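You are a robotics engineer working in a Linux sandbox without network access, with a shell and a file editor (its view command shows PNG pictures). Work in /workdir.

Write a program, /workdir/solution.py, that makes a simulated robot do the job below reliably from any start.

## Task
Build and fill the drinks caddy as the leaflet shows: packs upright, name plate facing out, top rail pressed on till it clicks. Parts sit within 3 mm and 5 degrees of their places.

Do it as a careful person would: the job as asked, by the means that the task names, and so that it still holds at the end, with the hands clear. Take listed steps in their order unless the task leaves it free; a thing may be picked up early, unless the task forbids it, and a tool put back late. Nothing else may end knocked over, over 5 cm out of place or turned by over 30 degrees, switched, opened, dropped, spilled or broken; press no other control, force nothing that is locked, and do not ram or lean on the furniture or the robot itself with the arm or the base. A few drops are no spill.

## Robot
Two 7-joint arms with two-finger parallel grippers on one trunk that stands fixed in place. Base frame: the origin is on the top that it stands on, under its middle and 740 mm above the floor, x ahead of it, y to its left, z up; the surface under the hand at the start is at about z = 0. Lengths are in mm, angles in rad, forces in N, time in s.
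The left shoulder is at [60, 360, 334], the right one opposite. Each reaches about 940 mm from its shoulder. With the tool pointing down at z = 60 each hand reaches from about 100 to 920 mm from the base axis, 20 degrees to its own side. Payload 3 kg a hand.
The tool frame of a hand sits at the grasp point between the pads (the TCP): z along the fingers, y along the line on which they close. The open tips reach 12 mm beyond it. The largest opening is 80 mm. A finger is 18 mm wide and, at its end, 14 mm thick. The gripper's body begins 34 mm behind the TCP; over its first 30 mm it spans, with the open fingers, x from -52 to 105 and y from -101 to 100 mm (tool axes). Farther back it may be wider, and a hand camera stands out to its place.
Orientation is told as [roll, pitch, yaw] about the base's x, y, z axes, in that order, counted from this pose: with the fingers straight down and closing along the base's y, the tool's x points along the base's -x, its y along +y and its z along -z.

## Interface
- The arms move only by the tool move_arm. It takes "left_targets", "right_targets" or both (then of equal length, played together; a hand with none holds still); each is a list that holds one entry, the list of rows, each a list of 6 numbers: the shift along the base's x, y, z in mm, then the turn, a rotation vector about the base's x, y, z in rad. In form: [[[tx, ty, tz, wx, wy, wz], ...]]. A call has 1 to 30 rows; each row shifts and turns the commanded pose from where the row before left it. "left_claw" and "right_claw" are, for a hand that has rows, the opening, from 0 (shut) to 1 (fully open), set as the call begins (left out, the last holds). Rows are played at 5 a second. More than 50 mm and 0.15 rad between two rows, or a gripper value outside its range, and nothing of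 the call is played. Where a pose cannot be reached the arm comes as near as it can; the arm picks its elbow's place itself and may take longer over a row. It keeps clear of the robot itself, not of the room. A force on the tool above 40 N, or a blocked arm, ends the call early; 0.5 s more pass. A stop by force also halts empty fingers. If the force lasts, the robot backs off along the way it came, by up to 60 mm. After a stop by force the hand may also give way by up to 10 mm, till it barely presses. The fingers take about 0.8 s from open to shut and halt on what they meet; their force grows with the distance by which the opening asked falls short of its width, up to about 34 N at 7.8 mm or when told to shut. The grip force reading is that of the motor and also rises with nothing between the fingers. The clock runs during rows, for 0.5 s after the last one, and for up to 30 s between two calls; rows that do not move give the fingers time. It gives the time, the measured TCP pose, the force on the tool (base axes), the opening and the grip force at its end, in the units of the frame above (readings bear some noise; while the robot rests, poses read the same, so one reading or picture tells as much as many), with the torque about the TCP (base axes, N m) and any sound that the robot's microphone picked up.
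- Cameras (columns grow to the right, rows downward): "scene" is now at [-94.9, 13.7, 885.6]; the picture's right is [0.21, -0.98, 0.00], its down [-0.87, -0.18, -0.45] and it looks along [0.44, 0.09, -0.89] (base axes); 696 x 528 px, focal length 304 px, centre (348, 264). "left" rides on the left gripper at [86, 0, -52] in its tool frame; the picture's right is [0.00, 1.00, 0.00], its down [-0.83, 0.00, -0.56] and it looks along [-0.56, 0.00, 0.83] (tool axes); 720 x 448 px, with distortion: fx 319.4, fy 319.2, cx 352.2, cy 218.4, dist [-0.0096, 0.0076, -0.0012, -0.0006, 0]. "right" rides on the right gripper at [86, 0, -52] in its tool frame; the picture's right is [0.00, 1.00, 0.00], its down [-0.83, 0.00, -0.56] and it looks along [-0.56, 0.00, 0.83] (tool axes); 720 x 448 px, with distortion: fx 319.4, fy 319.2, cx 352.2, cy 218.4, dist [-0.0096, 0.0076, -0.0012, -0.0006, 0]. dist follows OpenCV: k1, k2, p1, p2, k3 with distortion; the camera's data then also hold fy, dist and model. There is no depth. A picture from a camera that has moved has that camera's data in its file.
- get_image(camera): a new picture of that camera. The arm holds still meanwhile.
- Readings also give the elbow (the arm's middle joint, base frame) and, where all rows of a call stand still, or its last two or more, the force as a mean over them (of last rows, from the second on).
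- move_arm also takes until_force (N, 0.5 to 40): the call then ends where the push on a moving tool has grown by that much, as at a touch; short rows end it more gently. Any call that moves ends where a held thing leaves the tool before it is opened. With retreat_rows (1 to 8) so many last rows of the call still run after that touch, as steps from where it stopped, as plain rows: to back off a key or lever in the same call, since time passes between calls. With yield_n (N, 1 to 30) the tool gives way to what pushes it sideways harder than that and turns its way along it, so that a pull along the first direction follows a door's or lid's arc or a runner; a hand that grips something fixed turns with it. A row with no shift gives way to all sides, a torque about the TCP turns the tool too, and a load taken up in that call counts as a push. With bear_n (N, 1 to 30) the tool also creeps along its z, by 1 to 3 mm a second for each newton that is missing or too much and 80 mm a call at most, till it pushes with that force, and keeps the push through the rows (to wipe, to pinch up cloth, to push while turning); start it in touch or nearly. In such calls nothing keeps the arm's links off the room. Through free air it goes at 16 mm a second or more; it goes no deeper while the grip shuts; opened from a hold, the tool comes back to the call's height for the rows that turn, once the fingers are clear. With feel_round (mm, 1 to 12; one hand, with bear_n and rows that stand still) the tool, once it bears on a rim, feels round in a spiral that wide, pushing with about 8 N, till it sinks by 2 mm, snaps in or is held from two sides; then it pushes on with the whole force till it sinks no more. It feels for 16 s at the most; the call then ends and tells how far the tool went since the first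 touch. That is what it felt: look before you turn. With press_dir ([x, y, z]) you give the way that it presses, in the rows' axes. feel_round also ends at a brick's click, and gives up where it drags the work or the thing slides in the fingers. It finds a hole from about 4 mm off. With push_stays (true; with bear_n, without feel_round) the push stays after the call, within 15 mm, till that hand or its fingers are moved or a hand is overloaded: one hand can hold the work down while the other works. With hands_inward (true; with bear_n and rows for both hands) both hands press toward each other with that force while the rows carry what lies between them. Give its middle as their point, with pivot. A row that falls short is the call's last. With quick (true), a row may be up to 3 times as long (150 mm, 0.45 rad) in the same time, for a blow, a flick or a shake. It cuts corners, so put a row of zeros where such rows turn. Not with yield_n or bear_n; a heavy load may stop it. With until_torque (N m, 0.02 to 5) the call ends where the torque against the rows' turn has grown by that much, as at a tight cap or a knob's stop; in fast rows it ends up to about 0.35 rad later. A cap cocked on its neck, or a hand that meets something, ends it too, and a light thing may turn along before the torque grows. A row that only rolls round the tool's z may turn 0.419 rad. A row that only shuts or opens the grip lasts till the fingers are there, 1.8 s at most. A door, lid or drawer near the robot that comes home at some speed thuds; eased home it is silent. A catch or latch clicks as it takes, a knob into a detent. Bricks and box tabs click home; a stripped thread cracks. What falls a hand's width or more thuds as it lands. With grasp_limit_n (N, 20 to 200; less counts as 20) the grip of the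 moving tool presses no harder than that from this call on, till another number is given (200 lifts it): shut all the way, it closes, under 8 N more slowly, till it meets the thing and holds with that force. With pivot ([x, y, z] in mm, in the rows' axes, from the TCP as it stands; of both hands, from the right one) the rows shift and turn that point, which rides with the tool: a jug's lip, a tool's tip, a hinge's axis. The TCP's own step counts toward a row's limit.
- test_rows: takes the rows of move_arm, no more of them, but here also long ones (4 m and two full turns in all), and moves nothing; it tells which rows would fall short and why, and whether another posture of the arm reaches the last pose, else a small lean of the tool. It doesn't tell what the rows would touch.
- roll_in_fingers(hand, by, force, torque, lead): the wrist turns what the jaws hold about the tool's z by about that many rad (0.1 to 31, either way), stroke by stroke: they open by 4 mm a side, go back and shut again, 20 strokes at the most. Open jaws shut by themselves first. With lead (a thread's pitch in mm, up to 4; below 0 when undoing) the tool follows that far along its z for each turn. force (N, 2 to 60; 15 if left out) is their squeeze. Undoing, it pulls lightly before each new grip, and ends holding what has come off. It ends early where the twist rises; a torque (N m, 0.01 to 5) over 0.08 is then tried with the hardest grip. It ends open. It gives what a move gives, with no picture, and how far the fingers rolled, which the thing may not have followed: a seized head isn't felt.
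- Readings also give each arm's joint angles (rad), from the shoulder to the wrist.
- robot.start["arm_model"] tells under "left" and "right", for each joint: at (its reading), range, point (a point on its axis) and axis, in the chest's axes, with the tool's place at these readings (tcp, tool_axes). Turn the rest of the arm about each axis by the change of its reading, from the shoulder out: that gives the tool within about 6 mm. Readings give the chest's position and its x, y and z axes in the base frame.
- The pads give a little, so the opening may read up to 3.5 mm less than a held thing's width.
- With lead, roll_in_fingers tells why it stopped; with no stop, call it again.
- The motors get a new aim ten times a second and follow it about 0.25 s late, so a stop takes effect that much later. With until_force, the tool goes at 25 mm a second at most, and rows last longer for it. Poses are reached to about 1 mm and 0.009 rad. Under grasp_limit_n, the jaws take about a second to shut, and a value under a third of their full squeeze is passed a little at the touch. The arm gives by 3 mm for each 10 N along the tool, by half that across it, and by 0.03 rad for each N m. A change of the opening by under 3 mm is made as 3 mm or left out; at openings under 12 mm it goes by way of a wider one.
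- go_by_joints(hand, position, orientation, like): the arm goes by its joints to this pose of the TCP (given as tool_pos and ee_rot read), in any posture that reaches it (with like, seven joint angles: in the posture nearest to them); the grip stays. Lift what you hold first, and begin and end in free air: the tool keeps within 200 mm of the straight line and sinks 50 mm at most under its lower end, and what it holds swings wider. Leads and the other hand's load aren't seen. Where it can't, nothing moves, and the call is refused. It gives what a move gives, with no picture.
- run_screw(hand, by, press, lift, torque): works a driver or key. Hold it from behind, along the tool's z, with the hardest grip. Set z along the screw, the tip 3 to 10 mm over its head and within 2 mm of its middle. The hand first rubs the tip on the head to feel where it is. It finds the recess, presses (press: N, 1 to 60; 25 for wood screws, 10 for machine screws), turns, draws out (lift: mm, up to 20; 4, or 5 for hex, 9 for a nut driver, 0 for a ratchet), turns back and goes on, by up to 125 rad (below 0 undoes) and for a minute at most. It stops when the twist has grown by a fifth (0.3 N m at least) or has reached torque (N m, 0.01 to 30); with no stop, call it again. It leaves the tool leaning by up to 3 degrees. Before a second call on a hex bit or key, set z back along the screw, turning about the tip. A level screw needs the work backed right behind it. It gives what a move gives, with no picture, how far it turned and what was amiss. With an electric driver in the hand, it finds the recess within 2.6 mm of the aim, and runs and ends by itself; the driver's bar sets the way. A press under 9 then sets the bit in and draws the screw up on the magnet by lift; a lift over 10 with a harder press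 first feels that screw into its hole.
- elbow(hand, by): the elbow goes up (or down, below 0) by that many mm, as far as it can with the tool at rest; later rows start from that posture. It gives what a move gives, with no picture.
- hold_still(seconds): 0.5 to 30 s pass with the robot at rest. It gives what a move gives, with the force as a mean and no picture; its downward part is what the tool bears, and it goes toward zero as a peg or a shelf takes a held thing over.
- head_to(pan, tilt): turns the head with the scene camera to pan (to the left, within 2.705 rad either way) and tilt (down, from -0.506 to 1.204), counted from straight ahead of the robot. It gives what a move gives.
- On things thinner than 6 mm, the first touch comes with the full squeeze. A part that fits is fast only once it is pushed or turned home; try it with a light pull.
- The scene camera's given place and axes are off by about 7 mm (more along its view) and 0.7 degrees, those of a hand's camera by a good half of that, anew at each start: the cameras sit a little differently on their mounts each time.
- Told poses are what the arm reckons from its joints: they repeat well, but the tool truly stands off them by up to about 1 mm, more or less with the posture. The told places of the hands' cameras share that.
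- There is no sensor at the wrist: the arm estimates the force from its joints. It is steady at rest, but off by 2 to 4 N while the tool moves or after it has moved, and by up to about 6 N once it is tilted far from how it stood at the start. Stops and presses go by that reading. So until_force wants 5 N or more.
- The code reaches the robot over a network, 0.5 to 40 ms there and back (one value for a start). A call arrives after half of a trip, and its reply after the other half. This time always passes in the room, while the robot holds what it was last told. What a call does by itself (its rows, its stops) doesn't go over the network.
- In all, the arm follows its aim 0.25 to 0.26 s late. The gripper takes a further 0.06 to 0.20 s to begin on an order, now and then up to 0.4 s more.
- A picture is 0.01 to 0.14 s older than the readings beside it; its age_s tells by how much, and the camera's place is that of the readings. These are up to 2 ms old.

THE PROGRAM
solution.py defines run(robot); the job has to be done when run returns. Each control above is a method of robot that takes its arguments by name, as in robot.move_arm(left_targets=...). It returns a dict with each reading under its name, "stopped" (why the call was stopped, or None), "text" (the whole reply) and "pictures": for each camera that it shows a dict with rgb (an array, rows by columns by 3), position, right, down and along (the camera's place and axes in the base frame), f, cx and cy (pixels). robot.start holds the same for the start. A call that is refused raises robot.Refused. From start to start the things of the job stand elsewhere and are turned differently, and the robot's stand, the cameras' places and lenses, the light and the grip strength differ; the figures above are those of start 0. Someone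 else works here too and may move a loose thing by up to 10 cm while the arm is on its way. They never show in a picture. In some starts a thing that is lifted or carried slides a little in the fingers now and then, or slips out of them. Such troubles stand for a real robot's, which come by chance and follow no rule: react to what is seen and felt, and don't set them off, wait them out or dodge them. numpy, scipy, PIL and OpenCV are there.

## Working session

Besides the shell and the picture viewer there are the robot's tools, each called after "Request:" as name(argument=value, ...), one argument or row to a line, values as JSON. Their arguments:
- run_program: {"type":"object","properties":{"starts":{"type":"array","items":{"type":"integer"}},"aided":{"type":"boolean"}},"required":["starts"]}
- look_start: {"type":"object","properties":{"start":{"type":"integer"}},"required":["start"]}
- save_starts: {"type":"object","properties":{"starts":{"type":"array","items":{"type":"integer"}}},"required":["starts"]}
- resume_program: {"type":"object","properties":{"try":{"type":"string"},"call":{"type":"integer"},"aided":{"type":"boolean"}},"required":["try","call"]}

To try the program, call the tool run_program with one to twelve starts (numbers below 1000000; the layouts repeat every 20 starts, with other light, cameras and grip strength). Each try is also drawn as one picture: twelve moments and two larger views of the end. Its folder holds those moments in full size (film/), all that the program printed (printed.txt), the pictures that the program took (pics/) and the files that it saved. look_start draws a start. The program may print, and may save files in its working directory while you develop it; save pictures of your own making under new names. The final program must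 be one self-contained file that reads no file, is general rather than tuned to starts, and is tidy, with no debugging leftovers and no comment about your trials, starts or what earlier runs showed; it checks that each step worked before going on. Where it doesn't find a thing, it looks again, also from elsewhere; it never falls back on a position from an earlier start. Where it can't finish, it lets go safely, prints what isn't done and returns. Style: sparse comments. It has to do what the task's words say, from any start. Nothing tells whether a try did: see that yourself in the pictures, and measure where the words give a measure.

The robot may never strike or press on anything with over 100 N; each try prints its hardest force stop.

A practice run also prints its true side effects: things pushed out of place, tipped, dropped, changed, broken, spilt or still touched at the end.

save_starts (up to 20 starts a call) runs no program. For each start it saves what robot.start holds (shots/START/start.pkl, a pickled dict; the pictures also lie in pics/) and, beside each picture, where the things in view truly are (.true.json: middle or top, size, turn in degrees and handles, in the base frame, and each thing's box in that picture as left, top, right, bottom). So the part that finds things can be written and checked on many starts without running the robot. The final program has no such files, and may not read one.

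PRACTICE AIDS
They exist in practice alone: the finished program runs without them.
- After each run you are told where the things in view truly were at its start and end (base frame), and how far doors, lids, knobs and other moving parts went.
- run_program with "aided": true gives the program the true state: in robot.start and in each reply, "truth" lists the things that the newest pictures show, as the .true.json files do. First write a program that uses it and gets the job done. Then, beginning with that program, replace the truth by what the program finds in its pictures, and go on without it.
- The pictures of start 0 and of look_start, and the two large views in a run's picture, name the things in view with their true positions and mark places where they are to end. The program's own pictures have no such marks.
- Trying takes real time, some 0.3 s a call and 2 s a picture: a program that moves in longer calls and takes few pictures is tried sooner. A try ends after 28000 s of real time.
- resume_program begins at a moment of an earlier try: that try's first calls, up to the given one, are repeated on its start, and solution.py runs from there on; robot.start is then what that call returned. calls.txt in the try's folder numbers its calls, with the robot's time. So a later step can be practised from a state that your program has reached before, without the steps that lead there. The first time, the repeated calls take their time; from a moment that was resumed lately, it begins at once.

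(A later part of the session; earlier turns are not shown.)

View /workdir/runs/032_start152/film.png

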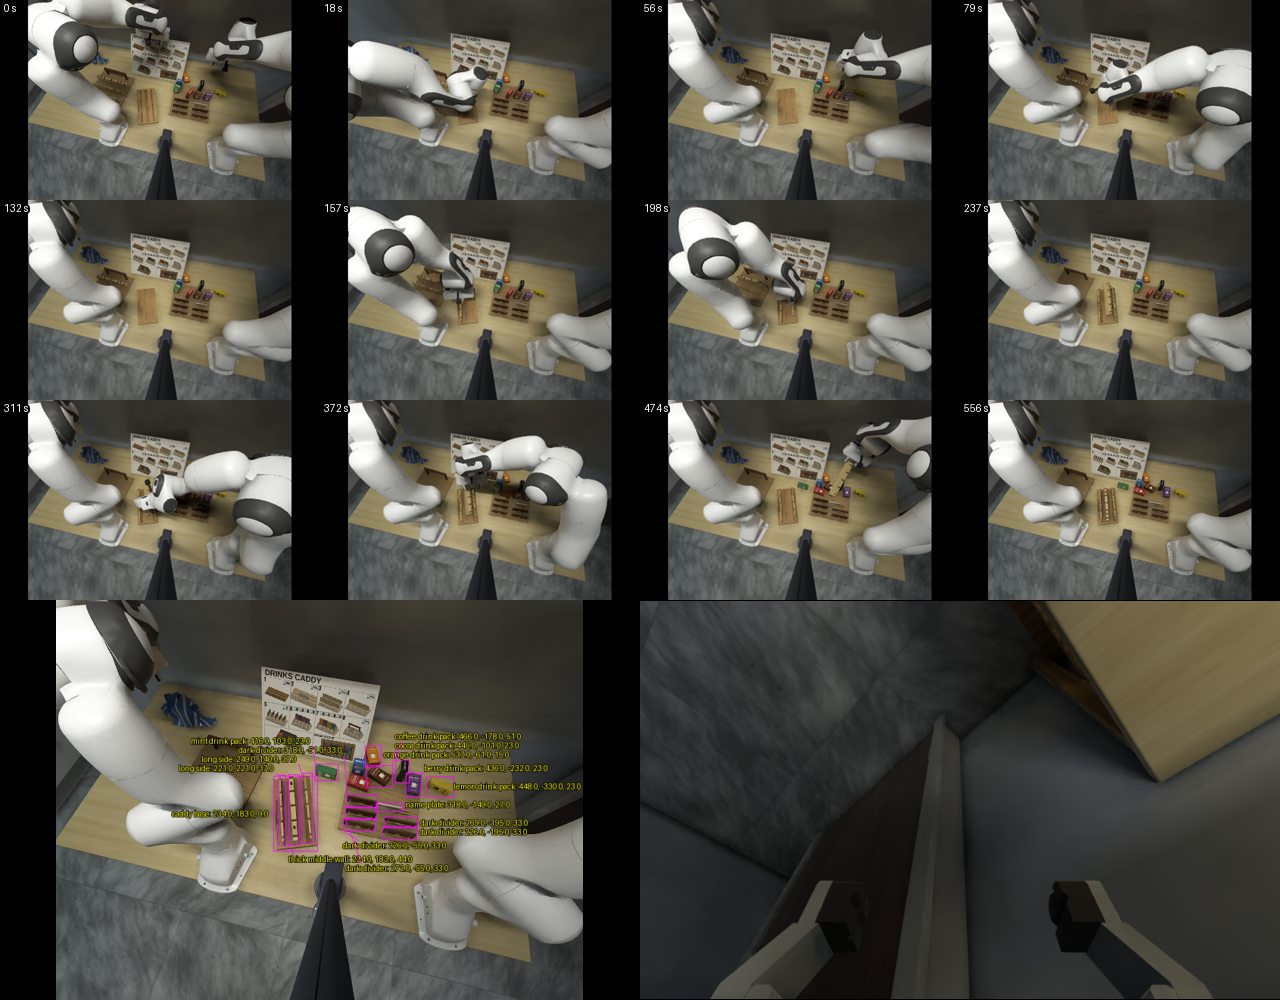

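```bash
cd /workdir; cat src/e_arm.py src/f_cell.py
```

```text
# ---------------------------------------------------------------- arms

DOWN = np.diag([-1.0, 1.0, -1.0])
STILL = [0.0] * 6


def pointing(yaw, tilt=0.0):
    """Tool axes; a tilt above 0 leans the wrist away from the camera's side."""
    return rot(EZ * yaw) @ rot(EY * tilt) @ DOWN


class Arm:
    def __init__(self, robot, side):
        self.robot, self.side = robot, side
        start, model = robot.start, robot.start["arm_model"][side]
        chest = pose(start["chest position"], np.array(start["chest axes"]).T)
        self.zero, self.limits = np.array(model["at"]), np.array(model["range"])
        self.points, self.axes = apply(chest, model["point"]), np.array(model["axis"]) @ chest[:3, :3].T
        self.axes /= norm(self.axes)[:, None]
        self.zero_tool = chest @ pose(model["tcp"], np.array(model["tool_axes"]).T)
        self.shoulder = self.points[0]
        # Out of the way, with the upper arm nearly upright: there the elbow can be turned back from any posture.
        self.berth = self.forward(np.array([[0.75 * np.sign(self.shoulder[1] * self.axes[0, 2]), 0.1, 0, 2.1, 0, PI - 2.2, 0]]))[0][0]
        self.clicks, self.pads = 0, np.eye(4)
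        self.read(start)
        self.aim, self.opening = self.T, self.width
        self.mount = inv(self.T) @ camera_pose(start["pictures"][side])
        self.mount_error, self.doubt = np.eye(4), 6.0
        self.held = self.grasp = self.span = self.inspected = None

    def read(self, reply):
        side = self.side
        axes = Rotation.from_euler("xyz", reply[side + "_ee_rot"]).as_matrix() @ DOWN
        self.T = pose(reply[side + "_tool_pos"], axes) @ self.pads
        self.q, self.width = np.array(reply[side + "_joint angles"]), reply[side + "_width"]
        self.force, self.stopped, self.text = np.array(reply[side + "_force"]), reply["stopped"], reply["text"]
        self.clicks += "click" in self.text or "snap" in self.text

    def call(self, control, **arguments):
        try:
            reply = getattr(self.robot, control)(**arguments)
        except self.robot.Refused as refusal:
            raise Trouble("the %s arm refused: %s" % (self.side, refusal))
        if control != "get_image":
            self.read(reply)
        return reply

    def recentre(self, offset):
        """Moves the tool frame to where the pads truly are."""
        step = pose(offset)
        self.pads, self.T, self.aim, self.mount = self.pads @ step, self.T @ step, self.aim @ step, inv(step) @ self.mount

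    def forward(self, q):
        """Tool poses, and each joint's point and axis, for rows of joint angles."""
        R, t = np.tile(np.eye(3), (len(q), 1, 1)), np.zeros((len(q), 3))
        points, axes = np.empty((2, len(q), 7, 3))
        for i in range(7):
            points[:, i], axes[:, i] = R @ self.points[i] + t, R @ self.axes[i]
            R = R @ Rotation.from_rotvec(np.outer(q[:, i] - self.zero[i], self.axes[i])).as_matrix()
            t = points[:, i] - R @ self.points[i]
        T = np.tile(np.eye(4), (len(q), 1, 1))
        T[:, :3, :3], T[:, :3, 3] = R, t
        return T @ self.zero_tool, points, axes

    def solve(self, q, targets):
        """The joint angles near q that give the tool poses with the third joint left as it is, and which of them do."""
        for _ in range(25):
            T, points, axes = self.forward(q)
            error = np.c_[(targets[:, :3, 3] - T[:, :3, 3]) / 300,
                          rotvec(targets[:, :3, :3] @ T[:, :3, :3].transpose(0, 2, 1))]
            J = np.concatenate([np.cross(axes, T[:, None, :3, 3] - points) / 300, axes], 2)
            J[:, 2] = 0
            step = (J @ np.linalg.solve(J.transpose(0, 2, 1) @ J + 1e-3 * np.eye(6), error[..., None]))[..., 0]
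            q = q + step / np.maximum(1, np.abs(step).max(1, keepdims=True) / 0.35)
            if np.abs(step).max() < 1e-5:
                break
        return q, norm(error) < 2e-3

    def postures(self, targets):
        """Joint angles with the elbow straight up for each tool pose, and how awkward each is (over 10: out of reach)."""
        targets = np.reshape(targets, (-1, 4, 4))
        wrist = targets[:, :3, 3] - 210 * targets[:, :3, 2] - self.shoulder
        q = np.tile([0.0, 0.35, 0.0, 2.0, 0.0, 0.8, 0.0], (len(targets), 1))
        q[:, 0] = np.arctan2(wrist[:, 1], wrist[:, 0]) * self.axes[0, 2]
        turn = self.forward(q)[0][:, :3, :3].transpose(0, 2, 1) @ targets[:, :3, :3]
        q[:, 6] = np.arctan2(turn[:, 1, 0] - turn[:, 0, 1], turn[:, 0, 0] + turn[:, 1, 1])
        q[:, 6] *= np.sign(self.axes[6] @ self.zero_tool[:3, 2])
        q, solved = self.solve(q, targets)
        _, points, axes = self.forward(q)
        middle = self.limits.mean(1)
        q = middle + wrap(q - middle)
        wrists = np.stack([wrist + self.shoulder, points[:, 4]], 1)
        apart = norm(wrists[..., :2] - self.shoulder[:2] * (1, -1)).min(1)
        slack = np.c_[q - self.limits[:, 0], self.limits[:, 1] - q, (q[:, 3] - 0.55) / 2, (apart - 285) / 200,
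                      norm(np.cross(axes[:, 4], axes[:, 6])) - 0.05]
        # By leaning its elbow the robot folds a little closer than the upright one allows, most with a straight wrist.
        slack[:, 10] = 2 * (slack[:, 10] + 0.04 + 0.05 * np.cos(q[:, 4]) ** 2)
        cost = (np.maximum(1 - slack / 0.35, 0) ** 2).sum(1) * 3 + 0.2 * q[:, 4] ** 2
        return q, np.where(solved & (slack.min(1) > 0.05), cost, 100)

    def rows(self, rows, opening=None, **options):
        """Plays rows of shifts and turns; tells whether something stopped them."""
        if opening is not None:
            self.opening = min(opening, 80)
            options[self.side + "_claw"] = float(self.opening / 80)
        for first in range(0, len(rows), 30):
            path = list(itertools.accumulate(np.array(rows[first:first + 30]), nudged, initial=self.aim))
            told = np.array(path) @ inv(self.pads)
            steps = [gap(a, b).round(6).tolist() for a, b in zip(told, told[1:])]
            self.call("move_arm", **{self.side + "_targets": [steps]}, **options)
            self.aim = path[-1]
            if self.stopped or "out of reach" in self.text:
                self.aim, self.stopped = self.T, self.stopped or "out of reach"
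            elif norm(gap(path[0], self.aim)[:3]) > 60 and norm(self.force) < 8:
                # A stop leaves the commanded pose in doubt; long free moves show where it is.
                self.aim = nudged(self.aim, 0.4 * gap(self.aim, self.T))
            if self.held and self.width < self.span - min(4, 0.7 * self.span):
                thing, self.held = self.held, None
                thing.T, thing.lost = self.T @ inv(self.grasp), True
                raise Trouble("it slipped out of the fingers")
            if self.stopped:
                return True
        return False

    def follow(self, poses, opening=None, rest=0, **options):
        rows = [gap(a, b) for a, b in zip([self.aim, *poses], poses)]
        return self.rows(rows + [STILL] * rest, opening, **options)

    def shift(self, by, step=45.0, opening=None, rest=0, **options):
        return self.follow(line(self.aim, shifted(self.aim, by), step), opening, rest, **options)

    @property
    def twisted(self):
        return abs(self.q[2]) > 1.3

    def swivel(self, share):
        """Joint angles that undo this share of the elbow's drift, and how far the tool strays on the way there."""
        turn = share * self.q[2]
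        q, solved = self.solve(self.q[None] + (turn, 0, -turn, 0, 0, 0, 0), self.forward(self.q[None])[0])
        way = self.forward(np.linspace(self.q, q[0], 9))[0][:, :3, 3]
        within = ((q > self.limits[:, 0]) & (q < self.limits[:, 1] - 0.02)).all()
        return q[0], norm(way - way[0]).max() if solved[0] and within else np.inf

    def take_posture(self, q):
        """Tells whether the robot found a way to these joint angles."""
        told = self.aim @ inv(self.pads)
        try:
            self.call("go_by_joints", hand=self.side, position=told[:3, 3].tolist(), like=q.tolist(),
                      orientation=Rotation.from_matrix(told[:3, :3] @ DOWN).as_euler("xyz").tolist())
        except Trouble:
            return False
        self.rows([STILL])
        return True

    def bulk(self, poses):
        """The solids of the hand, as it is and as it is told to open, and of its load at these tool poses."""
        load = [solids(self.held.shape.boxes, np.array(poses) @ inv(self.grasp))] if self.held else []
        return [hand(poses, self.width), hand(poses, self.opening), *load]

    def outward(self, T):
        away = (T[:3, 3] - self.shoulder) * (1, 1, 0)
        return away / norm(away)

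    def arrived(self, T):
        error = gap(self.T, T)
        return norm(error[:3]) < 5 and norm(error[3:]) < 0.04

    def sweep(self, q, poses):
        """Rows' poses from one pose to another, along the path that turning the joints evenly gives."""
        def reached(shares):
            return self.forward(q[0] + np.outer(shares, q[1] - q[0]))[0]

        shares = np.linspace(0, 1, 41)
        dense = reached(shares)
        steps = np.maximum(norm(np.diff(dense[:, :3, 3], axis=0)) / 44,
                           norm(rotvec(dense[1:, :3, :3] @ dense[:-1, :3, :3].transpose(0, 2, 1))) / 0.135)
        length = np.r_[0, np.cumsum(steps)]
        shares = np.r_[np.interp(np.linspace(0, length[-1], int(length[-1]) + 2)[1:-1], length, shares), 1]
        before, after = gap(dense[0], poses[0]), gap(dense[-1], poses[1])
        path = [nudged(T, before + s * (after - before)) for T, s in zip(reached(shares), shares)]
        return [T for a, b in zip([poses[0], *path], path) for T in line(a, b, 49, 0.148)]

    def viewpoint(self, at, distance, yaw, tilt):
        """The tool pose that aims the camera at a point."""
        R = pointing(yaw, tilt)
        return pose(np.asarray(at, float) - R @ (distance * self.mount[:3, 2] + self.mount[:3, 3]), R)

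    def look(self):
        return View(self.call("get_image", camera=self.side)["pictures"][self.side], self)


# ---------------------------------------------------------------- moving about the table

HOVER = 40.0
MEETING_PLACES = ((560, -190, 200), (480, -90, 230), (400, 0, 270))


class Cell:
    """The two arms, what is known to stand round them, and safe ways between poses."""

    def __init__(self, robot):
        self.robot = robot
        self.arms = {side: Arm(robot, side) for side in ("left", "right")}
        self.things, self.racks, self.parked = [], [], set()
        unknown = Shape([box((100, 600), (-520, 660), (0, 105))])
        envelope = Shape([box((-330, 330), (-2, 2), (0, 300))])
        self.outlines = [Thing("parts", unknown, np.eye(4)), Thing("leaflet", envelope, leaning(LEAFLET_X, 180))]

    def other(self, arm):
        return self.arms["left" if arm.side == "right" else "right"]

    def obstacles(self, skip=(), floor=True):
        held = [arm.held for arm in self.arms.values()]
        rows = [solids(thing.boxes, thing.T) for thing in self.things + self.racks + self.outlines
                if thing not in skip and thing not in held and not thing.lost]
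        return np.vstack([solids(ROOM if floor else ROOM[1:], np.eye(4))] + rows)

    def clearance(self, arm, poses, alone=False):
        """The gap that the hand and its load leave at each of these tool poses."""
        other, obstacles = self.other(arm), self.obstacles()
        if not alone and other.side not in self.parked:
            obstacles = np.vstack([obstacles, *other.bulk([other.T])])
        return np.min([separations(part, obstacles, 55).reshape(len(poses), -1).min(1) for part in arm.bulk(poses)], 0)

    def exits(self, arm, T):
        """A few poses near T with much room, to which the straight way is no tighter than T is."""
        twists = np.random.default_rng(0).normal((0, 0, 30, 0, 0, 0), (22, 22, 18, 0.1, 0.1, 0.1), (200, 6))
        room = np.array([self.clearance(arm, twisted(T, twists * share)) for share in (0, 0.25, 0.5, 0.75, 1)])
        merit = room[-1] - 100 * (room.min(0) < room[0] - 1.5) - arm.postures(twisted(T, twists))[1]
        return list(twisted(T, twists[np.argsort(-merit)[:2]]))

    def waypoints(self, arm, ends, cramped):
        """The two ends, then poses above them and high between them, with their joint angles."""
        exits = [U for T in ends for U in self.exits(arm, T)] if cramped else []
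        raised = exits + [shifted(T, EZ * by + arm.outward(T) * out) for T in ends + exits
                          for by, out in ((30, 0), (70, 0), (120, 0), (170, 0), (50, 50), (120, 80)) if T[2, 3] + by < 330]
        q, cost = arm.postures(ends + raised)
        q[0] = q[0] if cost[0] < 10 else arm.q
        if cost[1] > 10:
            raise Trouble("the place is out of the %s hand's reach" % arm.side)
        bends = arm.postures([pose(arm.shoulder * (1, 1, 0) + (reach, 0, z), DOWN)
                              for reach in (380, 480, 600) for z in (210, 300)])[0]
        high = np.array([[turn, *bent[1:6], roll] for bent in bends for roll in q[:2, 6]
                         for turn in np.linspace(q[0, 0], q[1, 0], 4)])
        kept = [k for k in range(len(q)) if k < 2 or cost[k] < 10]
        return np.array([*np.array(ends + raised)[kept], *arm.forward(high)[0]]), np.vstack([q[kept], high])

    def route(self, arm, target):
        for margin, cramped in ((50, False), (22, False), (8, False), (8, True), (3, True))[not arm.held:]:
            path = self.shortest(arm, *self.waypoints(arm, [arm.aim, target], cramped), margin)
            if path:
                return path
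        raise Trouble("the %s hand has no clear way" % arm.side)

    def shortest(self, arm, poses, q, margin):
        """The shortest way between the first two poses that keeps clear of everything, by more the farther it is from them."""
        def clear(path):
            away = np.maximum(norm(np.array(path)[:, None, :2, 3] - poses[:2, :2, 3]) - 5, 0)
            return self.clearance(arm, path) >= np.minimum((room - 2 + margin / 100 * away).min(1), margin)

        room, legs = self.clearance(arm, poses[:2]), {}
        length = norm(poses[:, None, :3, 3] - poses[:, :3, 3]) / 60 + np.abs(q[:, None] - q).max(2) / 0.2 + 2
        length += 60 * np.maximum(q[:, 3] - 2.93, 0)
        length[:, ~clear(poses)] = 0
        while True:
            previous = dijkstra(length, indices=0, return_predecessors=True)[1]
            if previous[1] < 0:
                return None
            way = [1]
            while way[0]:
                way.insert(0, previous[way[0]])
            for a, b in zip(way, way[1:]):
                if (a, b) not in legs:
                    path = legs[a, b] = arm.sweep(q[[a, b]], poses[[a, b]])
                    length[a, b] *= clear([T for A, B in zip([poses[a], *path], path) for T in line(A, B, 20, 0.08)]).all()
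            if all(length[a, b] for a, b in zip(way, way[1:])):
                return [T for a, b in zip(way, way[1:]) for T in [*legs[a, b], poses[b]]]

    def travel(self, arm, target, opening=None):
        other = self.other(arm)
        if other.side not in self.parked and not other.held:
            self.park(other)
        self.parked.discard(arm.side)
        self.go(arm, target, opening, 1)

    def go(self, arm, target, opening=None, rest=0):
        arm.opening = arm.opening if opening is None else opening
        for _ in range(3):
            if arm.twisted and target is not arm.berth:
                self.go(arm, arm.berth, opening)
            arm.follow(self.route(arm, target), opening, rest)
            if arm.arrived(target):
                return self.straighten(arm)
            if arm.stopped == "out of reach":
                self.unfold(arm)
            elif arm.stopped:
                raise Trouble("the %s hand met something" % arm.side)
            arm.aim = arm.T
        raise Trouble("the %s hand fell short" % arm.side)

    def straighten(self, arm):
        """Brings an elbow that has drifted aside back upright, in steps where the tool would stray too far."""
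        if arm.twisted:
            arm.call("elbow", hand=arm.side, by=200)
        for _ in range(3):
            before = abs(arm.q[2])
            for share in (1, 0.5, 0.3) if before > 0.4 else ():
                q, stray = arm.swivel(share)
                if stray < (80 if arm.arrived(arm.berth) else 0.6 * self.clearance(arm, [arm.T])[0]) and arm.take_posture(q):
                    break
            if abs(arm.q[2]) > before - 0.1:
                return

    def unfold(self, arm):
        """Frees an arm that has leant its elbow too far."""
        way = line(arm.T, shifted(arm.T, 45 * arm.outward(arm.T) + 10 * EZ), 15)
        if self.clearance(arm, way).min() > 5:
            arm.follow(way)
        arm.call("elbow", hand=arm.side, by=200)

    def park(self, arm):
        self.go(arm, arm.berth)
        self.parked.add(arm.side)

    def view(self, arm, T):
        self.travel(arm, T, None if arm.held else 80)
        return arm.look()

    def usable(self, arm, poses, margin=25.0, awkward=3.0):
        """Those of the poses that the arm reaches with room to spare, the easiest first."""
        (q, cost), room = arm.postures(poses), self.clearance(arm, poses, not self.other(arm).held)
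        cost += 30 * np.maximum(q[:, 3] - 2.9, 0)
        return [poses[k] for k in np.argsort(cost) if cost[k] < awkward and room[k] > margin]

    def meeting(self, first, relative, penalties):
        """A pose in free air for one hand from which the other reaches one of the relative poses, and which one."""
        second, inward = self.other(first), -np.sign(first.shoulder[1])
        options = [(pose(at, rot(EX * inward * lean) @ rot(-EY * out) @ pointing(roll * PI / 6)), 0.5 * k)
                   for k, at in enumerate(MEETING_PLACES) for lean in (0.1, 0.45, 0.8, 1.15, 1.45)
                   for out in (-0.2, 0.25, 0.7) for roll in range(12)]
        poses, cost = (np.array(column) for column in zip(*options))
        cost += first.postures(poses)[1] + 100 * (self.clearance(first, poses, True) < 25)
        theirs = poses[:, None] @ np.array(relative)
        i, j = np.nonzero((cost < 5)[:, None] & (theirs[..., 2, 2] < 0.15) & (inward * theirs[..., 1, 2] < 0.05))
        total = cost[i] + np.array(penalties)[j] + 2 * np.maximum(theirs[i, j, 2, 2] + 0.4, 0)
        i, j, total = (column[np.argsort(total)[:1500]] for column in (i, j, total))
        if len(i):
            total += np.maximum(*(second.postures(theirs[i, j] @ pose(-EZ * back))[1] for back in (0, HOVER)))
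        for k in np.argsort(total)[:50]:
            if total[k] < 30 and self.clearance(second, theirs[i[k], j[k]][None], True)[0] > 25:
                return poses[i[k]], j[k]
        return None, None

    def varied(self, arm, poses, count):
        """A few usable poses that differ most in their axes, in an order that is quick to visit."""
        poses = self.usable(arm, poses)
        chosen = poses[:1]
        while len(chosen) < min(count, len(poses)):
            chosen.append(max(poses, key=lambda T: min(norm(gap(T, other)[3:]) for other in chosen)))
        rolls = arm.postures(chosen)[0][:, 6] if chosen else []
        chosen = [chosen[k] for k in np.argsort(rolls)]
        return chosen[::-1] if chosen and arm.q[6] > np.mean(rolls) else chosen


def leaning(x, y):
    return flat(x, y, 5, -PI / 2) @ pose(R=rot(-EX * LEAFLET_LEAN))
```

```bash
cd /workdir; cat src/i_job.py; cat src/g_scene.py
```

```text
# ---------------------------------------------------------------- the job

# The heights at which a part that goes straight down changes between creeping and moving freely.
STRAIGHT_IN = {DIVIDER: (50, 43, 26, 19, 4, -3), PACK: (51, 43, 4, -3), RAIL: (40, 33, 18, 10)}
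# Where else to try, along the camera's line of sight, in which a picture tells least.
SIDE_STEPS = {DIVIDER: (0, 2, -2), PACK: (0, 2.5, -2.5), RAIL: (0, 1.6, -1.6)}
# The height under which a part has passed all that it can catch on.
LOOSE_AT = {PLATE: 4.5, SIDE: 4.5, MIDDLE: 4.5, DIVIDER: 19.5, PACK: 20, RAIL: 3}


def either_way(x, y, z, yaw=0.0):
    return [flat(x, y, z, yaw), flat(x, y, z, yaw + PI)]


def steps():
    """The leaflet's steps, each a list of tasks in free order: a name, a shape and the poses on the base that will do."""
    def row(flavours, y):
        return [(name, PACK, either_way(x, y, BASE_TOP)) for name, x in zip(flavours, CELL_X)]

    return [[("name plate", PLATE, [flat(0, PLATE_Y, GROOVE_FLOOR)])],
            [("long side", SIDE, either_way(0, y, GROOVE_FLOOR)) for y in (-SIDE_Y, SIDE_Y)],
            [("middle wall", MIDDLE, either_way(0, 0, GROOVE_FLOOR))],
            [("divider", DIVIDER, either_way(x, 0, BASE_TOP, PI / 2)) for x in NOTCH_X],
            row(BACK_ROW, ROW_Y), row(FRONT_ROW, -ROW_Y),
            [("top rail", RAIL, either_way(0, 0, WALL_TOP))]]


class Job(Handler):
    def todo(self):
        """The steps with the tasks that no part fulfils."""
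        taken = [thing.home[:3, 3] for thing in self.things if thing.home is not None]
        left = [[task for task in step if all(norm(task[2][0][:3, 3] - at) > 1 for at in taken)] for step in steps()]
        return [step for step in left if step]

    def goals(self, homes):
        return [self.base.T @ home for home in homes]

    def easiest(self, tasks):
        """Shares out the parts among the tasks; gives the task with the least in its way, and its part."""
        def distance(task):
            return min(norm((self.goals(task[2])[0][:3, 3] - arm.shoulder)[:2]) for arm in self.arms.values())

        tasks = sorted(tasks, key=distance)
        # Close to a shoulder the hand has to lean over the next cells, so they stay empty till then.
        if tasks[0][1] is PACK and distance(tasks[0]) < 250:
            del tasks[1:]
        things = [thing for thing in self.loose() if any(thing.name == task[0] for task in tasks)]
        cost, blocked = np.full((2, len(tasks), len(things)), 999.0)
        for (i, (name, _, homes)), (j, thing) in itertools.product(enumerate(tasks), enumerate(things)):
            if thing.name == name:
                grip, blocking = self.choose(thing, self.goals(homes))
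                cost[i, j] = grip.cost if grip else 99
                stands = thing.T[2, 2] > 0.95
                blocked[i, j] = sum(1 if other.shape is PACK else 9 for other in blocking) if grip else 99 + 9 * stands
        i, j = min(zip(*linear_sum_assignment(cost ** 2 + 30 * (blocked % 9))), key=lambda pair: blocked[pair])
        return tasks[i], things[j]

    def work(self):
        self.survey()
        setbacks = 0
        while self.todo():
            try:
                self.empty_hands()
                self.find_lost()
                self.right_tipped()
                task, thing = self.easiest(self.todo()[0])
                self.install(thing, task[2])
                setbacks = 0
            except Trouble as trouble:
                setbacks += 1
                if setbacks > 20:
                    raise
                print("Trying again:", trouble)

    def install(self, thing, homes):
        """Takes a part and puts it in its place, trying again for as long as it is still in hand."""
        if thing.shape is PLATE:
            self.read_plate(thing)
        for wall in self.loose(MIDDLE) if thing.shape is SIDE else ():
            if overlaps(MIDDLE, wall.T, [(Shape(BASE.boxes + GROW * 30), self.base.T)]):
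                self.set_aside(wall)
        if thing.shape is RAIL:
            self.review()
            self.right_tipped()
        if not self.fetch(thing, lambda: self.goals(homes)):
            if thing.shape is PACK:
                self.set_aside(thing)
            else:
                self.drag(thing, self.goals(homes))
            if not self.fetch(thing, lambda: self.goals(homes)):
                raise Trouble("the %s lay where no grip suited it" % thing.name)
        for attempt in range(6):
            try:
                if attempt:
                    self.inspect(self.holder(thing))
                grip = self.ready(thing, self.goals(homes), LOOSE_AT[thing.shape])
                home = min(homes, key=lambda home: norm(gap(self.base.T @ home, grip.goal)[3:]))
                return self.insert(grip.arm, home)
            except Trouble as trouble:
                if not self.holder(thing):
                    raise
                print("Trying again:", trouble)
        raise Trouble("the %s would not go in" % thing.name)

    def aim(self, arm, home, trusting=False):
        """Hovers over the place and measures base and load in the same picture."""
        self.right_tipped()
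        shape, before = arm.held.shape, self.base.T
        self.travel(arm, shifted(before @ home, EZ * AIMING_HEIGHTS[shape][0]) @ arm.grasp)
        view = arm.look()
        if self.has_slid(arm, 0.6, view):
            raise Trouble("it may have slid in the fingers")
        seen = self.spot([view], self.base)
        self.note_leans([view], [SIDE] * (shape is DIVIDER))
        if any(thing.tipped for thing in self.things) or not (seen or trusting):
            self.park(arm)
            if not seen:
                self.find_again(self.base)
            if trusting or norm(gap(before, self.base.T) * (1, 1, 1, 0, 0, 130)) > 4:
                raise Trouble("the caddy is not as it was")
            return self.aim(arm, home, True)
        for height in AIMING_HEIGHTS[shape][1:]:
            if arm.follow(line(arm.aim, shifted(self.base.T @ home, EZ * height) @ arm.grasp, 5, 0.03), rest=2, until_force=10):
                self.withdraw(arm)
                raise Trouble("something is in its way")
            view = arm.look()
            self.feel_grasp(arm, view)
            self.spot([view], self.base, 1.2)

    def review(self):
        """Looks all round the caddy for parts that have been tipped."""
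        views = self.look_round(self.watcher(self.base.middle), self.base.middle, 4)
        self.spot(views, self.base)
        self.note_leans(views)

    def right_tipped(self):
        """Stands tipped parts upright again by drawing their tops across with the fingertips."""
        for thing in self.things * 3:
            if thing.tipped:
                for arm in self.arms.values():
                    if arm.held and arm.side not in self.parked:
                        self.park(arm)
                tops = np.array([(x, 0, thing.shape.hi[2]) for x in (-28, 28)])
                move = (apply(upright(thing.T), tops[0]) - apply(thing.T, tops[0])) * (1, 1, 0)
                arm, T = self.fingertip(thing, apply(thing.T, tops), [-2 * EZ, move - 2 * EZ])
                if arm:
                    self.stroke(arm, T, move)
                    thing.home, thing.T = upright(thing.home), upright(thing.T)
                    self.review()
        for thing in self.things:
            if thing.tipped:
                print("The %s still leans." % thing.name)
                thing.home, thing.T = upright(thing.home), upright(thing.T)

    def align(self, arm, target, point, tolerance):
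        """Brings a point of the load to where the target would put it. The joints stick, so each try comes from one side."""
        run_up = np.r_[2.5 * np.cross(EZ, arm.outward(target)) + 7 * EZ, 0, 0, 0.02]
        step = gap(arm.aim, target)
        for _ in range(5):
            arm.rows([step + run_up, STILL, -run_up * (1, 1, 0.4, 1, 1, 1), -run_up * (0, 0, 0.6, 0, 0, 0), STILL])
            turn = gap(arm.T, target)[5]
            error = apply(target, point) - apply(arm.T, point)
            if norm(error[:2]) < tolerance and abs(turn) < tolerance / 70:
                break
            step = np.r_[error - np.cross(EZ * turn, arm.T[:3, :3] @ point), 0, 0, turn]

    def creep(self, arm, poses, force):
        """Goes on from where the tool is as the poses go on from the first, slowly where they lie close."""
        way = poses[:1] + [T for a, b in zip(poses, poses[1:]) for T in line(a, b, 5 if norm(gap(a, b)[:3]) > 14 else 1.8, 0.02)]
        return arm.rows([gap(a, b) for a, b in zip(way, way[1:])], until_force=force)

    def approach(self, arm, target, point, tolerance):
        above = shifted(target, EZ * 7)
        if arm.aim[2, 3] > above[2, 3] and arm.follow(line(arm.aim, above, 5, 0.03), until_force=10):
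            self.withdraw(arm)
            raise Trouble("something is in its way")
        self.align(arm, target, apply(inv(arm.grasp), point), tolerance)

    def height(self, arm, goal, point=(0, 0, 0)):
        return apply(inv(goal) @ arm.T @ inv(arm.grasp), point)[2]

    def tip_in(self, arm, goal):
        """Sets one end of a wall into its groove, pushes it to the groove's end and lowers the rest."""
        length = 2 * arm.held.shape.hi[0]
        lead = np.sign(arm.grasp[0, 3] + 30 * arm.grasp[0, 0])
        corner = EX * lead * length / 2

        def tipped(ahead, aside, z, rise):
            return goal @ pose(corner + (lead * ahead, aside, z), rot(EY * lead * rise / length)) @ pose(-corner) @ arm.grasp

        for aside in (0, 0.8, -0.8, 1.6, -1.6):
            self.approach(arm, tipped(-3, aside, GROOVE_DEPTH + 4, 11), corner, 0.35)
            self.creep(arm, [tipped(-3, aside, z, 11) for z in (GROOVE_DEPTH + 4, 4, -4)], 7)
            if self.height(arm, goal, corner) < GROOVE_DEPTH / 2:
                break
        else:
            return
        self.creep(arm, [tipped(ahead, 0, z, rise) for ahead, z, rise in
                         ((-3, 0, 11), (-2, 2.5, 11), (1.5, 2.5, 9), (2.2, 2.5, 6), (2.9, 2.5, 3), (3.2, 2, 0), (3.2, -4, 0))], 14)

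    def lowest(self, arm, goal):
        """How far down the load can come before the hand meets something."""
        obstacles = self.obstacles()
        return next(z for z in np.r_[-3:60:0.5]
                    if z > 59 or separation(hand(shifted(goal, EZ * max(z, 0)) @ arm.grasp, arm.opening), obstacles, 1) > 0.3)

    def rock(self, arm, across):
        """Bears lightly on the bevels of the notches and moves to and fro, which lines up the walls."""
        strokes = ((0, 1.5), (1.7, 0.2), (-3.4, 0.2), (4.2, 0.3), (-5, 0.3), (2.5, 0.5))
        rows = [np.r_[(across * aside - EZ * down) / 2, 0, 0, 0] for aside, down in strokes for _ in range(2)]
        arm.rows(rows + [STILL], until_force=22)

    def slide_in(self, arm, goal):
        """Lowers the load straight into its place; where it lands on a rim, tries a little to the sides."""
        shape = arm.held.shape
        heights = np.maximum(STRAIGHT_IN[shape], self.lowest(arm, goal))
        depthwise = (goal @ arm.grasp)[:3, 0] * (1, 1, 0)
        depthwise /= norm(depthwise)

        def descend(aside, heights):
            stopped = self.creep(arm, [shifted(goal, EZ * z + aside) @ arm.grasp for z in heights], 12)
            return not stopped or self.height(arm, goal) < max(heights[-1], 0) + 2.5

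        for aside in np.outer(SIDE_STEPS[shape], depthwise):
            start = shifted(goal, EZ * heights[0] + aside) @ arm.grasp
            self.approach(arm, start, np.zeros(3), 0.6 if shape is PACK else 0.4)
            if descend(aside, heights):
                return
            if shape is DIVIDER and self.height(arm, goal) < NOTCH_DEPTH - BEVEL:
                self.rock(arm, goal[:3, 1])
                high = self.height(arm, goal)
                if descend(aside, [high, *heights[heights < high], heights[-1]]):
                    return
            high = self.height(arm, goal)
            if high < LOOSE_AT[shape] + 1:
                return
            arm.shift(EZ * (heights[0] - high), 8, rest=1)

    def insert(self, arm, home):
        thing, shape = arm.held, arm.held.shape
        self.aim(arm, home)
        goal = self.base.T @ home
        if shape in STRAIGHT_IN:
            self.slide_in(arm, goal)
        else:
            self.tip_in(arm, goal)
        if shape is RAIL:
            self.press(arm, goal)
        high = self.height(arm, goal)
        if high > LOOSE_AT[shape] + 1:
            arm.shift(EZ * (min(AIMING_HEIGHTS[shape][0], 70) - high), 10)
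            raise Trouble("it stopped %.0f mm above its place" % high)
        self.let_go(arm, LET_GO_BY if shape is PACK else 6)
        self.check(arm, thing, home)
        if shape is PLATE:
            self.read_plate(thing)
            if norm(gap(self.base.T @ home, thing.T)[3:]) > 1:
                raise Trouble("the name plate is the wrong way round")
        thing.T, thing.home = self.base.T @ home, home

    def press(self, arm, goal):
        """Pushes the rail home; it has to be heard to click."""
        clicks = arm.clicks
        for force in (33, 38):
            if self.height(arm, goal) < PEG_HEIGHT - 1:
                arm.shift(-EZ * (self.height(arm, goal) + 12), 1.2, until_force=force)
            if arm.clicks > clicks:
                return
        arm.shift(EZ * 40, 10)
        raise Trouble("it did not click")

    def tamp(self, thing, high):
        """Pushes a part that stands high in its place down with the shut fingers."""
        arm, T = self.fingertip(thing, [top_of(thing)], np.outer((12, -high), EZ))
        if arm:
            self.travel(arm, shifted(T, 12 * EZ), 0)
            arm.shift(-EZ * (high + 16), 2, until_force=12)
            self.withdraw(arm)

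    def sits(self, views, thing, home):
        """Tells whether the pictures show the thing in its place; if not, notes where they show it."""
        shape, screens, goal = thing.shape, self.screens(thing), self.base.T @ home
        seated = fit(views, shape, goal, (1.5, 1.5, 1, 0.02, 0.01, 0.02), screens, (3, 2, 1.3, 1))
        other = fit(views, shape, snap(views, shape, shifted(goal, 6 * EZ), (3, 3, 12, 0, 0, 0), screens), ANYHOW, screens)
        score, doubt = (support(views, shape, T, screens, 2) for T in (seated, other))
        error = gap(goal, other)
        near = norm(error[:2]) < 3.5 and abs(error[2]) < 2.2 and norm(error[3:]) < 0.07
        if score > max(SEEN - 0.1, doubt - 0.15) or (near and doubt > SEEN - 0.1):
            thing.T = goal
            return True
        thing.T, thing.lost = other, doubt < SEEN
        return False

    def check(self, arm, thing, home):
        """Looks whether a part sits in its place, a second time from aside before believing that it does not."""
        thing.T = self.base.T @ home
        for attempt in range(3):
            views = [arm.look()] if thing.shape is PACK and not attempt else self.glance(arm, thing)
< truncated lines 301-358 >
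... (thing.shape, thing.T)) for thing in self.things + self.racks
                if thing not in apart and not thing.lost]

    def looks_of(self, thing):
        """The shape to know a thing by: the base counts with what has been built on it."""
        parts = [(part.shape, part.home) for part in self.things if part.home is not None and part.shape is not PACK]
        return built_shape(parts) if thing is self.base else thing.shape

    def loose(self, shape=None):
        return [thing for thing in self.things if thing.home is None and thing not in (self.base, self.leaflet)
                and shape in (None, thing.shape)]

    def holder(self, thing):
        return next((arm for arm in self.arms.values() if arm.held is thing), None)

    def watcher(self, at):
        """The arm to look at a place with: the nearer one, unless it holds something."""
        arm = self.arms["left" if at[1] > 220 else "right"]
        return self.other(arm) if arm.held else arm

    def move_base(self, T):
        self.base.T = T
        for thing in self.things:
            if thing.home is not None:
                thing.T = T @ thing.home

    def look_round(self, arm, at, count, distance=240):
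        poses = [arm.viewpoint(at, distance, yaw, tilt) for yaw in np.arange(12) * PI / 6 for tilt in (0.7, 0.35, 0)]
        return [self.view(arm, T) for T in self.varied(arm, poses, count)]

    def glance(self, arm, thing):
        """A picture of a thing from aside, at the least turn of the hand."""
        yaw = np.arctan2(-arm.T[1, 0], -arm.T[0, 0])
        for turn in (0.7, 1.4, 2.2, 0):
            poses = [arm.viewpoint(thing.middle, 230, yaw + way * turn, tilt) for way in (-1, 1) for tilt in (0, 0.35)]
            for T in self.usable(arm, poses, 20, 2)[:1]:
                return [self.view(arm, T)]
        return [arm.look()]

    def survey(self):
        for arm in self.arms.values():
            known = list(self.things)
            for swing in (0, 0.35, -0.35):
                self.things = list(known)
                try:
                    self.take_stock(arm, swing)
                    break
                except Trouble as trouble:
                    print("Looking again:", trouble)
            else:
                raise Trouble("not all parts were found")
        self.outlines = self.trays()
        self.racks = [Thing("rack", RACKS[thing.shape], thing.T) for thing in self.things if thing.shape in RACKS]

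    def take_stock(self, arm, swing):
        poses = [arm.viewpoint(at, distance, yaw + swing, tilt) for at, distance, yaw, tilt in LOOKS[arm.side]]
        views = [self.view(arm, T) for T in poses if self.usable(arm, [T], 10, 10)]
        self.find_base(arm, views)
        self.overviews[arm.side] = views
        if len(self.overviews) == 2:
            self.find_leaflet(sum(self.overviews.values(), []))
        for name, shape, count in KIT[arm.side]:
            if shape is PACK:
                found = search(views, PACK, ZONES[arm.side], count + 4, (0, TRAY_TOP), PACK_RESTS, self.screens())
                things = self.name_packs(views, found, list(TINTS))
            else:
                found = search(views, racked_shape(shape), ZONES[arm.side], count + 1, (TRAY_TOP,), STANDING, self.screens())
                things = [Thing(name, shape, T) for score, T in found[:count] if score > FOUND]
            if len(things) < count:
                raise Trouble("a %s is missing" % name)
            self.things += things

    def find_base(self, arm, views):
        """Finds the base, and from it how this hand's camera sits."""
        def merit(T):
            return sum(sorted(support([view], BASE, snap([view], BASE, T, (16, 16, 12, 0, 0, 0.04))) for view in views)[-2:])

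        base = self.base
        base.T = max(candidates(views, BASE, 0, ZONES["base"], 6, step=2.5) + [base.T] * (base in self.things), key=merit)
        close = self.look_round(arm, base.middle, 5)
        calibrate(arm, views + close, base)
        base.T = max((base.T, base.T @ ABOUT_FACE), key=lambda T: support(close, SLOT, T))
        if len(close) < 3 or support(close, BASE, base.T) < 0.6:
            raise Trouble("the base is not clear to see")
        arm.recentre(pad_offset(views + close, arm.width))
        arm.doubt = 0
        if base not in self.things:
            self.things.append(base)

    def find_leaflet(self, views):
        found = [fit(views, LEAFLET, snap(views, LEAFLET, leaning(LEAFLET_X, y), (14, 25, 3, 0, 0, 0.05)),
                     (8, 8, 2, 0.005, 0.01, 0.03)) for y in range(10, 330, 40)]
        self.leaflet.T = max(found, key=lambda T: support(views, LEAFLET, T))
        if support(views, LEAFLET, self.leaflet.T) < SEEN:
            raise Trouble("the leaflet is not clear to see")
        self.things.append(self.leaflet)

    def name_packs(self, views, found, flavours):
        """Picks the packs of these flavours from found poses, by their colours: all of them or none."""
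        screens, found = self.screens(), [(score, T) for score, T in found if score > SEEN]
        others = [screens + [(PACK, U) for score, U in found if score > 0.6 and not overlaps(PACK, T, [(PACK, U)], 6)] for _, T in found]
        tints = [tint_of(views, T, hiding) for (_, T), hiding in zip(found, others)]
        cost = np.array([[(norm(tint - TINTS[flavour]) / 0.3) ** 2 + (0.8 - score) * 4
                          for tint, (score, _) in zip(tints, found)] for flavour in flavours])
        rows, columns = linear_sum_assignment(cost)
        if len(rows) < len(flavours) or cost[rows, columns].max() > 1.3:
            return []
        packs = []
        for flavour, k in zip(flavours, columns):
            T = found[k][1] if found[k][1][2, 2] > -0.7 else found[k][1] @ head_down(PACK)
            wrong_way = uprightness(views, T, others[k]) < (-0.5 if T[2, 2] > 0.7 else 0)
            packs.append(Thing(flavour, PACK, T @ head_down(PACK) if wrong_way else T))
        return packs

    def spot(self, views, thing, reach=5.0):
        """Corrects the pose of a resting thing from new pictures; tells whether they show it there."""
        shape, screens, prior = self.looks_of(thing), self.screens(thing), levelled(thing.shape, thing.T)
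        turn, axes = reach * 1.6 / np.max(shape.hi - shape.lo), rot(EZ * yaw_of(prior))
        along = 0.6 if shape is DIVIDER else reach  # its dark ends are too faint to go by
        T = snap(views, shape, prior, (along, reach, 1.2, 0, 0, turn), screens, axes)
        T = fit(views, shape, T, (along / 2, reach / 2, 1, 0.003, 0.003, turn), screens, prior=prior, axes=axes)
        if support(views, shape, T, screens, 1) < SEEN:
            return False
        if thing is self.base:
            self.move_base(upright(T))
        else:
            thing.T = T
        return True

    def note_leans(self, views, shapes=LEANS):
        """Notes which parts of these shapes the pictures show tipped against a rim of their groove."""
        for thing in self.things:
            if thing.home is not None and thing.shape in shapes:
                shape, screens, erect = thing.shape, self.screens(thing), upright(thing.home)
                poses = [fit(views, shape, self.base.T @ erect @ pose(R=rot(EX * way * LEANS[shape])), (1, 1, 0.7, 0.03, 0.003, 0.005),
                             screens, (3, 2, 1.3, 1), axes=thing.T[:3, :3]) for way in (0, -1, 1)]
                leans = np.array([T[2, 1] * (abs(T[2, 1]) > 0.6 * LEANS[shape]) for T in poses])
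                scores = [support(views, shape, T, screens, 1) for T in poses] + 0.1 * (np.abs(leans - thing.home[2, 1]) < 0.08)
                if scores.max() > FOUND:
                    thing.home = erect @ pose(R=rot(EX * leans[scores.argmax()]))
                    thing.T = self.base.T @ thing.home

    def find_lost(self):
        for _ in range(6):
            for thing in [thing for thing in self.things if thing.lost][:1]:
                self.find_again(thing)

    def find_again(self, thing):
        """Seeks a thing that is no longer where it was, near there first, and notes neighbours that have moved too."""
        thing.lost, at, score = True, thing.middle * (1, 1, 0), 0
        arm, seek = self.watcher(at), self.seek_base if thing is self.base else self.seek
        near = 70 + np.max(thing.shape.hi - thing.shape.lo) / 2 + 50 * (thing.shape in (BASE, PACK))
        for distance, reach in ((270, near), (400, 300)):
            aside = np.r_[self.random.uniform(-40, 40, 2) * min(thing.sought, 4), 15]
            views = self.look_round(arm, at + aside, 5, distance)
            if thing is not self.base and norm(self.base.middle - at) < 200:
                self.spot(views, self.base)
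                self.note_leans(views)
            for other in self.loose():
                if not other.lost and not self.holder(other) and norm((other.middle - at)[:2]) < 100:
                    other.lost = support(views, other.shape, other.T, self.screens(other), 1) < 0.35
            score = max(score, seek(views, thing, [around(x, reach) for x in at[:2]]))
            if score > CERTAIN:
                break
        thing.lost, thing.sought = score < FOUND, (thing.sought + 1) * (score < FOUND)
        if thing.shape in (SIDE, MIDDLE) and norm(self.base.middle - at) < 200:
            self.note_uprooted(views)
        if thing.lost:
            raise Trouble("the %s is not to be found" % thing.name)

    def note_uprooted(self, views):
        """Notes a long side that the pictures show outside its groove."""
        for side in self.things:
            if side.shape is SIDE and side.home is not None and support(views, SIDE, side.T, self.screens(side), 1) < SEEN:
                before, side.lost = side.T, True
                if self.seek(views, side, [around(x, 200) for x in before[:2, 3]]) > CERTAIN and not alike(SIDE, before, side.T):
                    side.home = None
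                side.T, side.lost = side.T if side.home is None else before, False

    def seek_base(self, views, base, region):
        scored = [(0, base.T)]
        for T in [base.T, *candidates(views, BASE, 0, region, 4, step=2)]:
            self.move_base(T if T[:3, 0] @ scored[0][1][:3, 0] > 0 else T @ ABOUT_FACE)
            if self.spot(views, base, 8):
                scored.append((support(views, self.looks_of(base), base.T, self.screens(base), 1) + 0.1, base.T))
        score, T = max(scored, key=lambda item: item[0])
        self.move_base(T)
        return score

    def seek(self, views, thing, region):
        """Notes the likeliest pose of a thing in a region; tells how well the pictures bear that out."""
        shape, screens = thing.shape, self.screens() + [(tray.shape, tray.T) for tray in self.outlines]
        poses = [polish(views, shape, T, screens, True)[1] for T in (thing.T, *(laid(shape, thing.T, floor) for floor in FLOORS))]
        for printed in ((LEAFLET, PLATE, PACK), ()):
            bare = [unclaimed(view, screens, printed) for view in views]
            poses += [T for _, T in search(bare, shape, region, 3, FLOORS, PACK_RESTS if shape is PACK else PART_RESTS, screens)]
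            poses += search_fallen(bare, shape, region, screens)
            found = [(np.mean([support(each, shape, T, screens) for each in (views, bare)]), T) for T in poses
                     if not buried(shape, T, screens) and not any(other is shape and alike(shape, T, at) for other, at in screens)]
            found.sort(key=lambda item: -item[0])
            if shape is PACK:
                found = [(1, pack.T) for pack in self.name_packs(views, found[:20], [thing.name])]
            score, T = found[0] if found else (0, None)
            if score > CERTAIN:
                break
        if score > FOUND:
            thing.T = T @ head_down(PLATE) if shape is PLATE and T[2, 2] < -0.7 else T
        return score

    def read_plate(self, plate):
        """Turns the name plate's axes so that its print stands upright on the face toward -y, as far as pictures tell."""
        def merit(T, side):
            eye, face = apply(T, arm.mount[:3, 3]), apply(plate.T, [(x, 2.2 * side, z) for x in (-30, 0, 30) for z in (10, 24)])
            if any(hidden(apply(inv(at), eye), apply(inv(at), face), shape.boxes).sum() > 1 for shape, at in self.screens(plate)):
                return 0
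            return side * plate.T[:3, 1] @ (eye - plate.middle) / norm(eye - plate.middle)

        arm, marks = self.watcher(plate.middle), {}
        poses = self.usable(arm, [arm.viewpoint(plate.middle, distance, yaw, tilt) for distance in (220, 270)
                                  for yaw in np.arange(16) * PI / 8 for tilt in (-0.2, 0, 0.15, 0.3)], 15)
        for side in sorted((-1, 1), key=lambda side: side * plate.T[0, 1]):
            for T in [T for T in sorted(poses, key=lambda T: -round(5 * merit(T, side)))[:2] if merit(T, side) > 0.25]:
                views = [self.view(arm, T)]
                if not self.spot(views, plate):
                    plate.lost = True
                    raise Trouble("it is no longer there")
                mark = lettering(views, plate.T, side, self.screens(plate))
                if mark:
                    marks[side] = mark
                    break
            if max(marks.get(side, [0])) > PRINTED:
                break
        if marks:
            side = max(marks, key=lambda side: max(marks[side]))
            if len(marks) == 1 and max(marks[side]) < PRINTED:
                side = -side
            elif marks[side][1] > max(marks[side][0], PRINTED):
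                plate.T = plate.T @ head_down(PLATE)
            if side > 0:
                plate.T = plate.T @ ABOUT_FACE

    def trays(self):
        """The two trays, placed by the parts that stand in their racks."""
        trays = []
        for racked, ahead in ((self.loose(MIDDLE), -35), (self.loose(DIVIDER) + self.loose(PLATE), 65.5)):
            yaw = np.median([yaw_of(thing.T) % PI for thing in racked]) - PI / 2
            local = np.median([thing.T[:3, 3] @ rot(EZ * yaw) for thing in racked], 0)
            trays.append(Thing("tray", TRAY, flat(0, 0, 0, yaw) @ flat(local[0] + ahead, local[1], 0)))
        return trays

    def bare_spots(self, shared):
        """Points of the table with nothing round them, which one hand reaches easily, or both if shared."""
        spots = np.array([(x, y, 0) for x in range(380, 670, 47) for y in range(-600, -90, 50)], float)
        costs = np.array([arm.postures([pose(spot + 78 * EZ, DOWN) for spot in spots])[1] for arm in self.arms.values()])
        easy = (costs.max(0) if shared else costs.min(0)) < 1.5
        needed = np.array([box((-40, 40), (-40, 40), (3, 110)), box((-75, 75), (-100, 100), (110, 260))])
        room = separations(solids(needed, [pose(spot) for spot in spots]), self.obstacles(floor=False), 20).reshape(-1, 2).min(1)
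        return sorted(spots[easy & (room > 10)], key=lambda spot: -spot[1])[:8]
```

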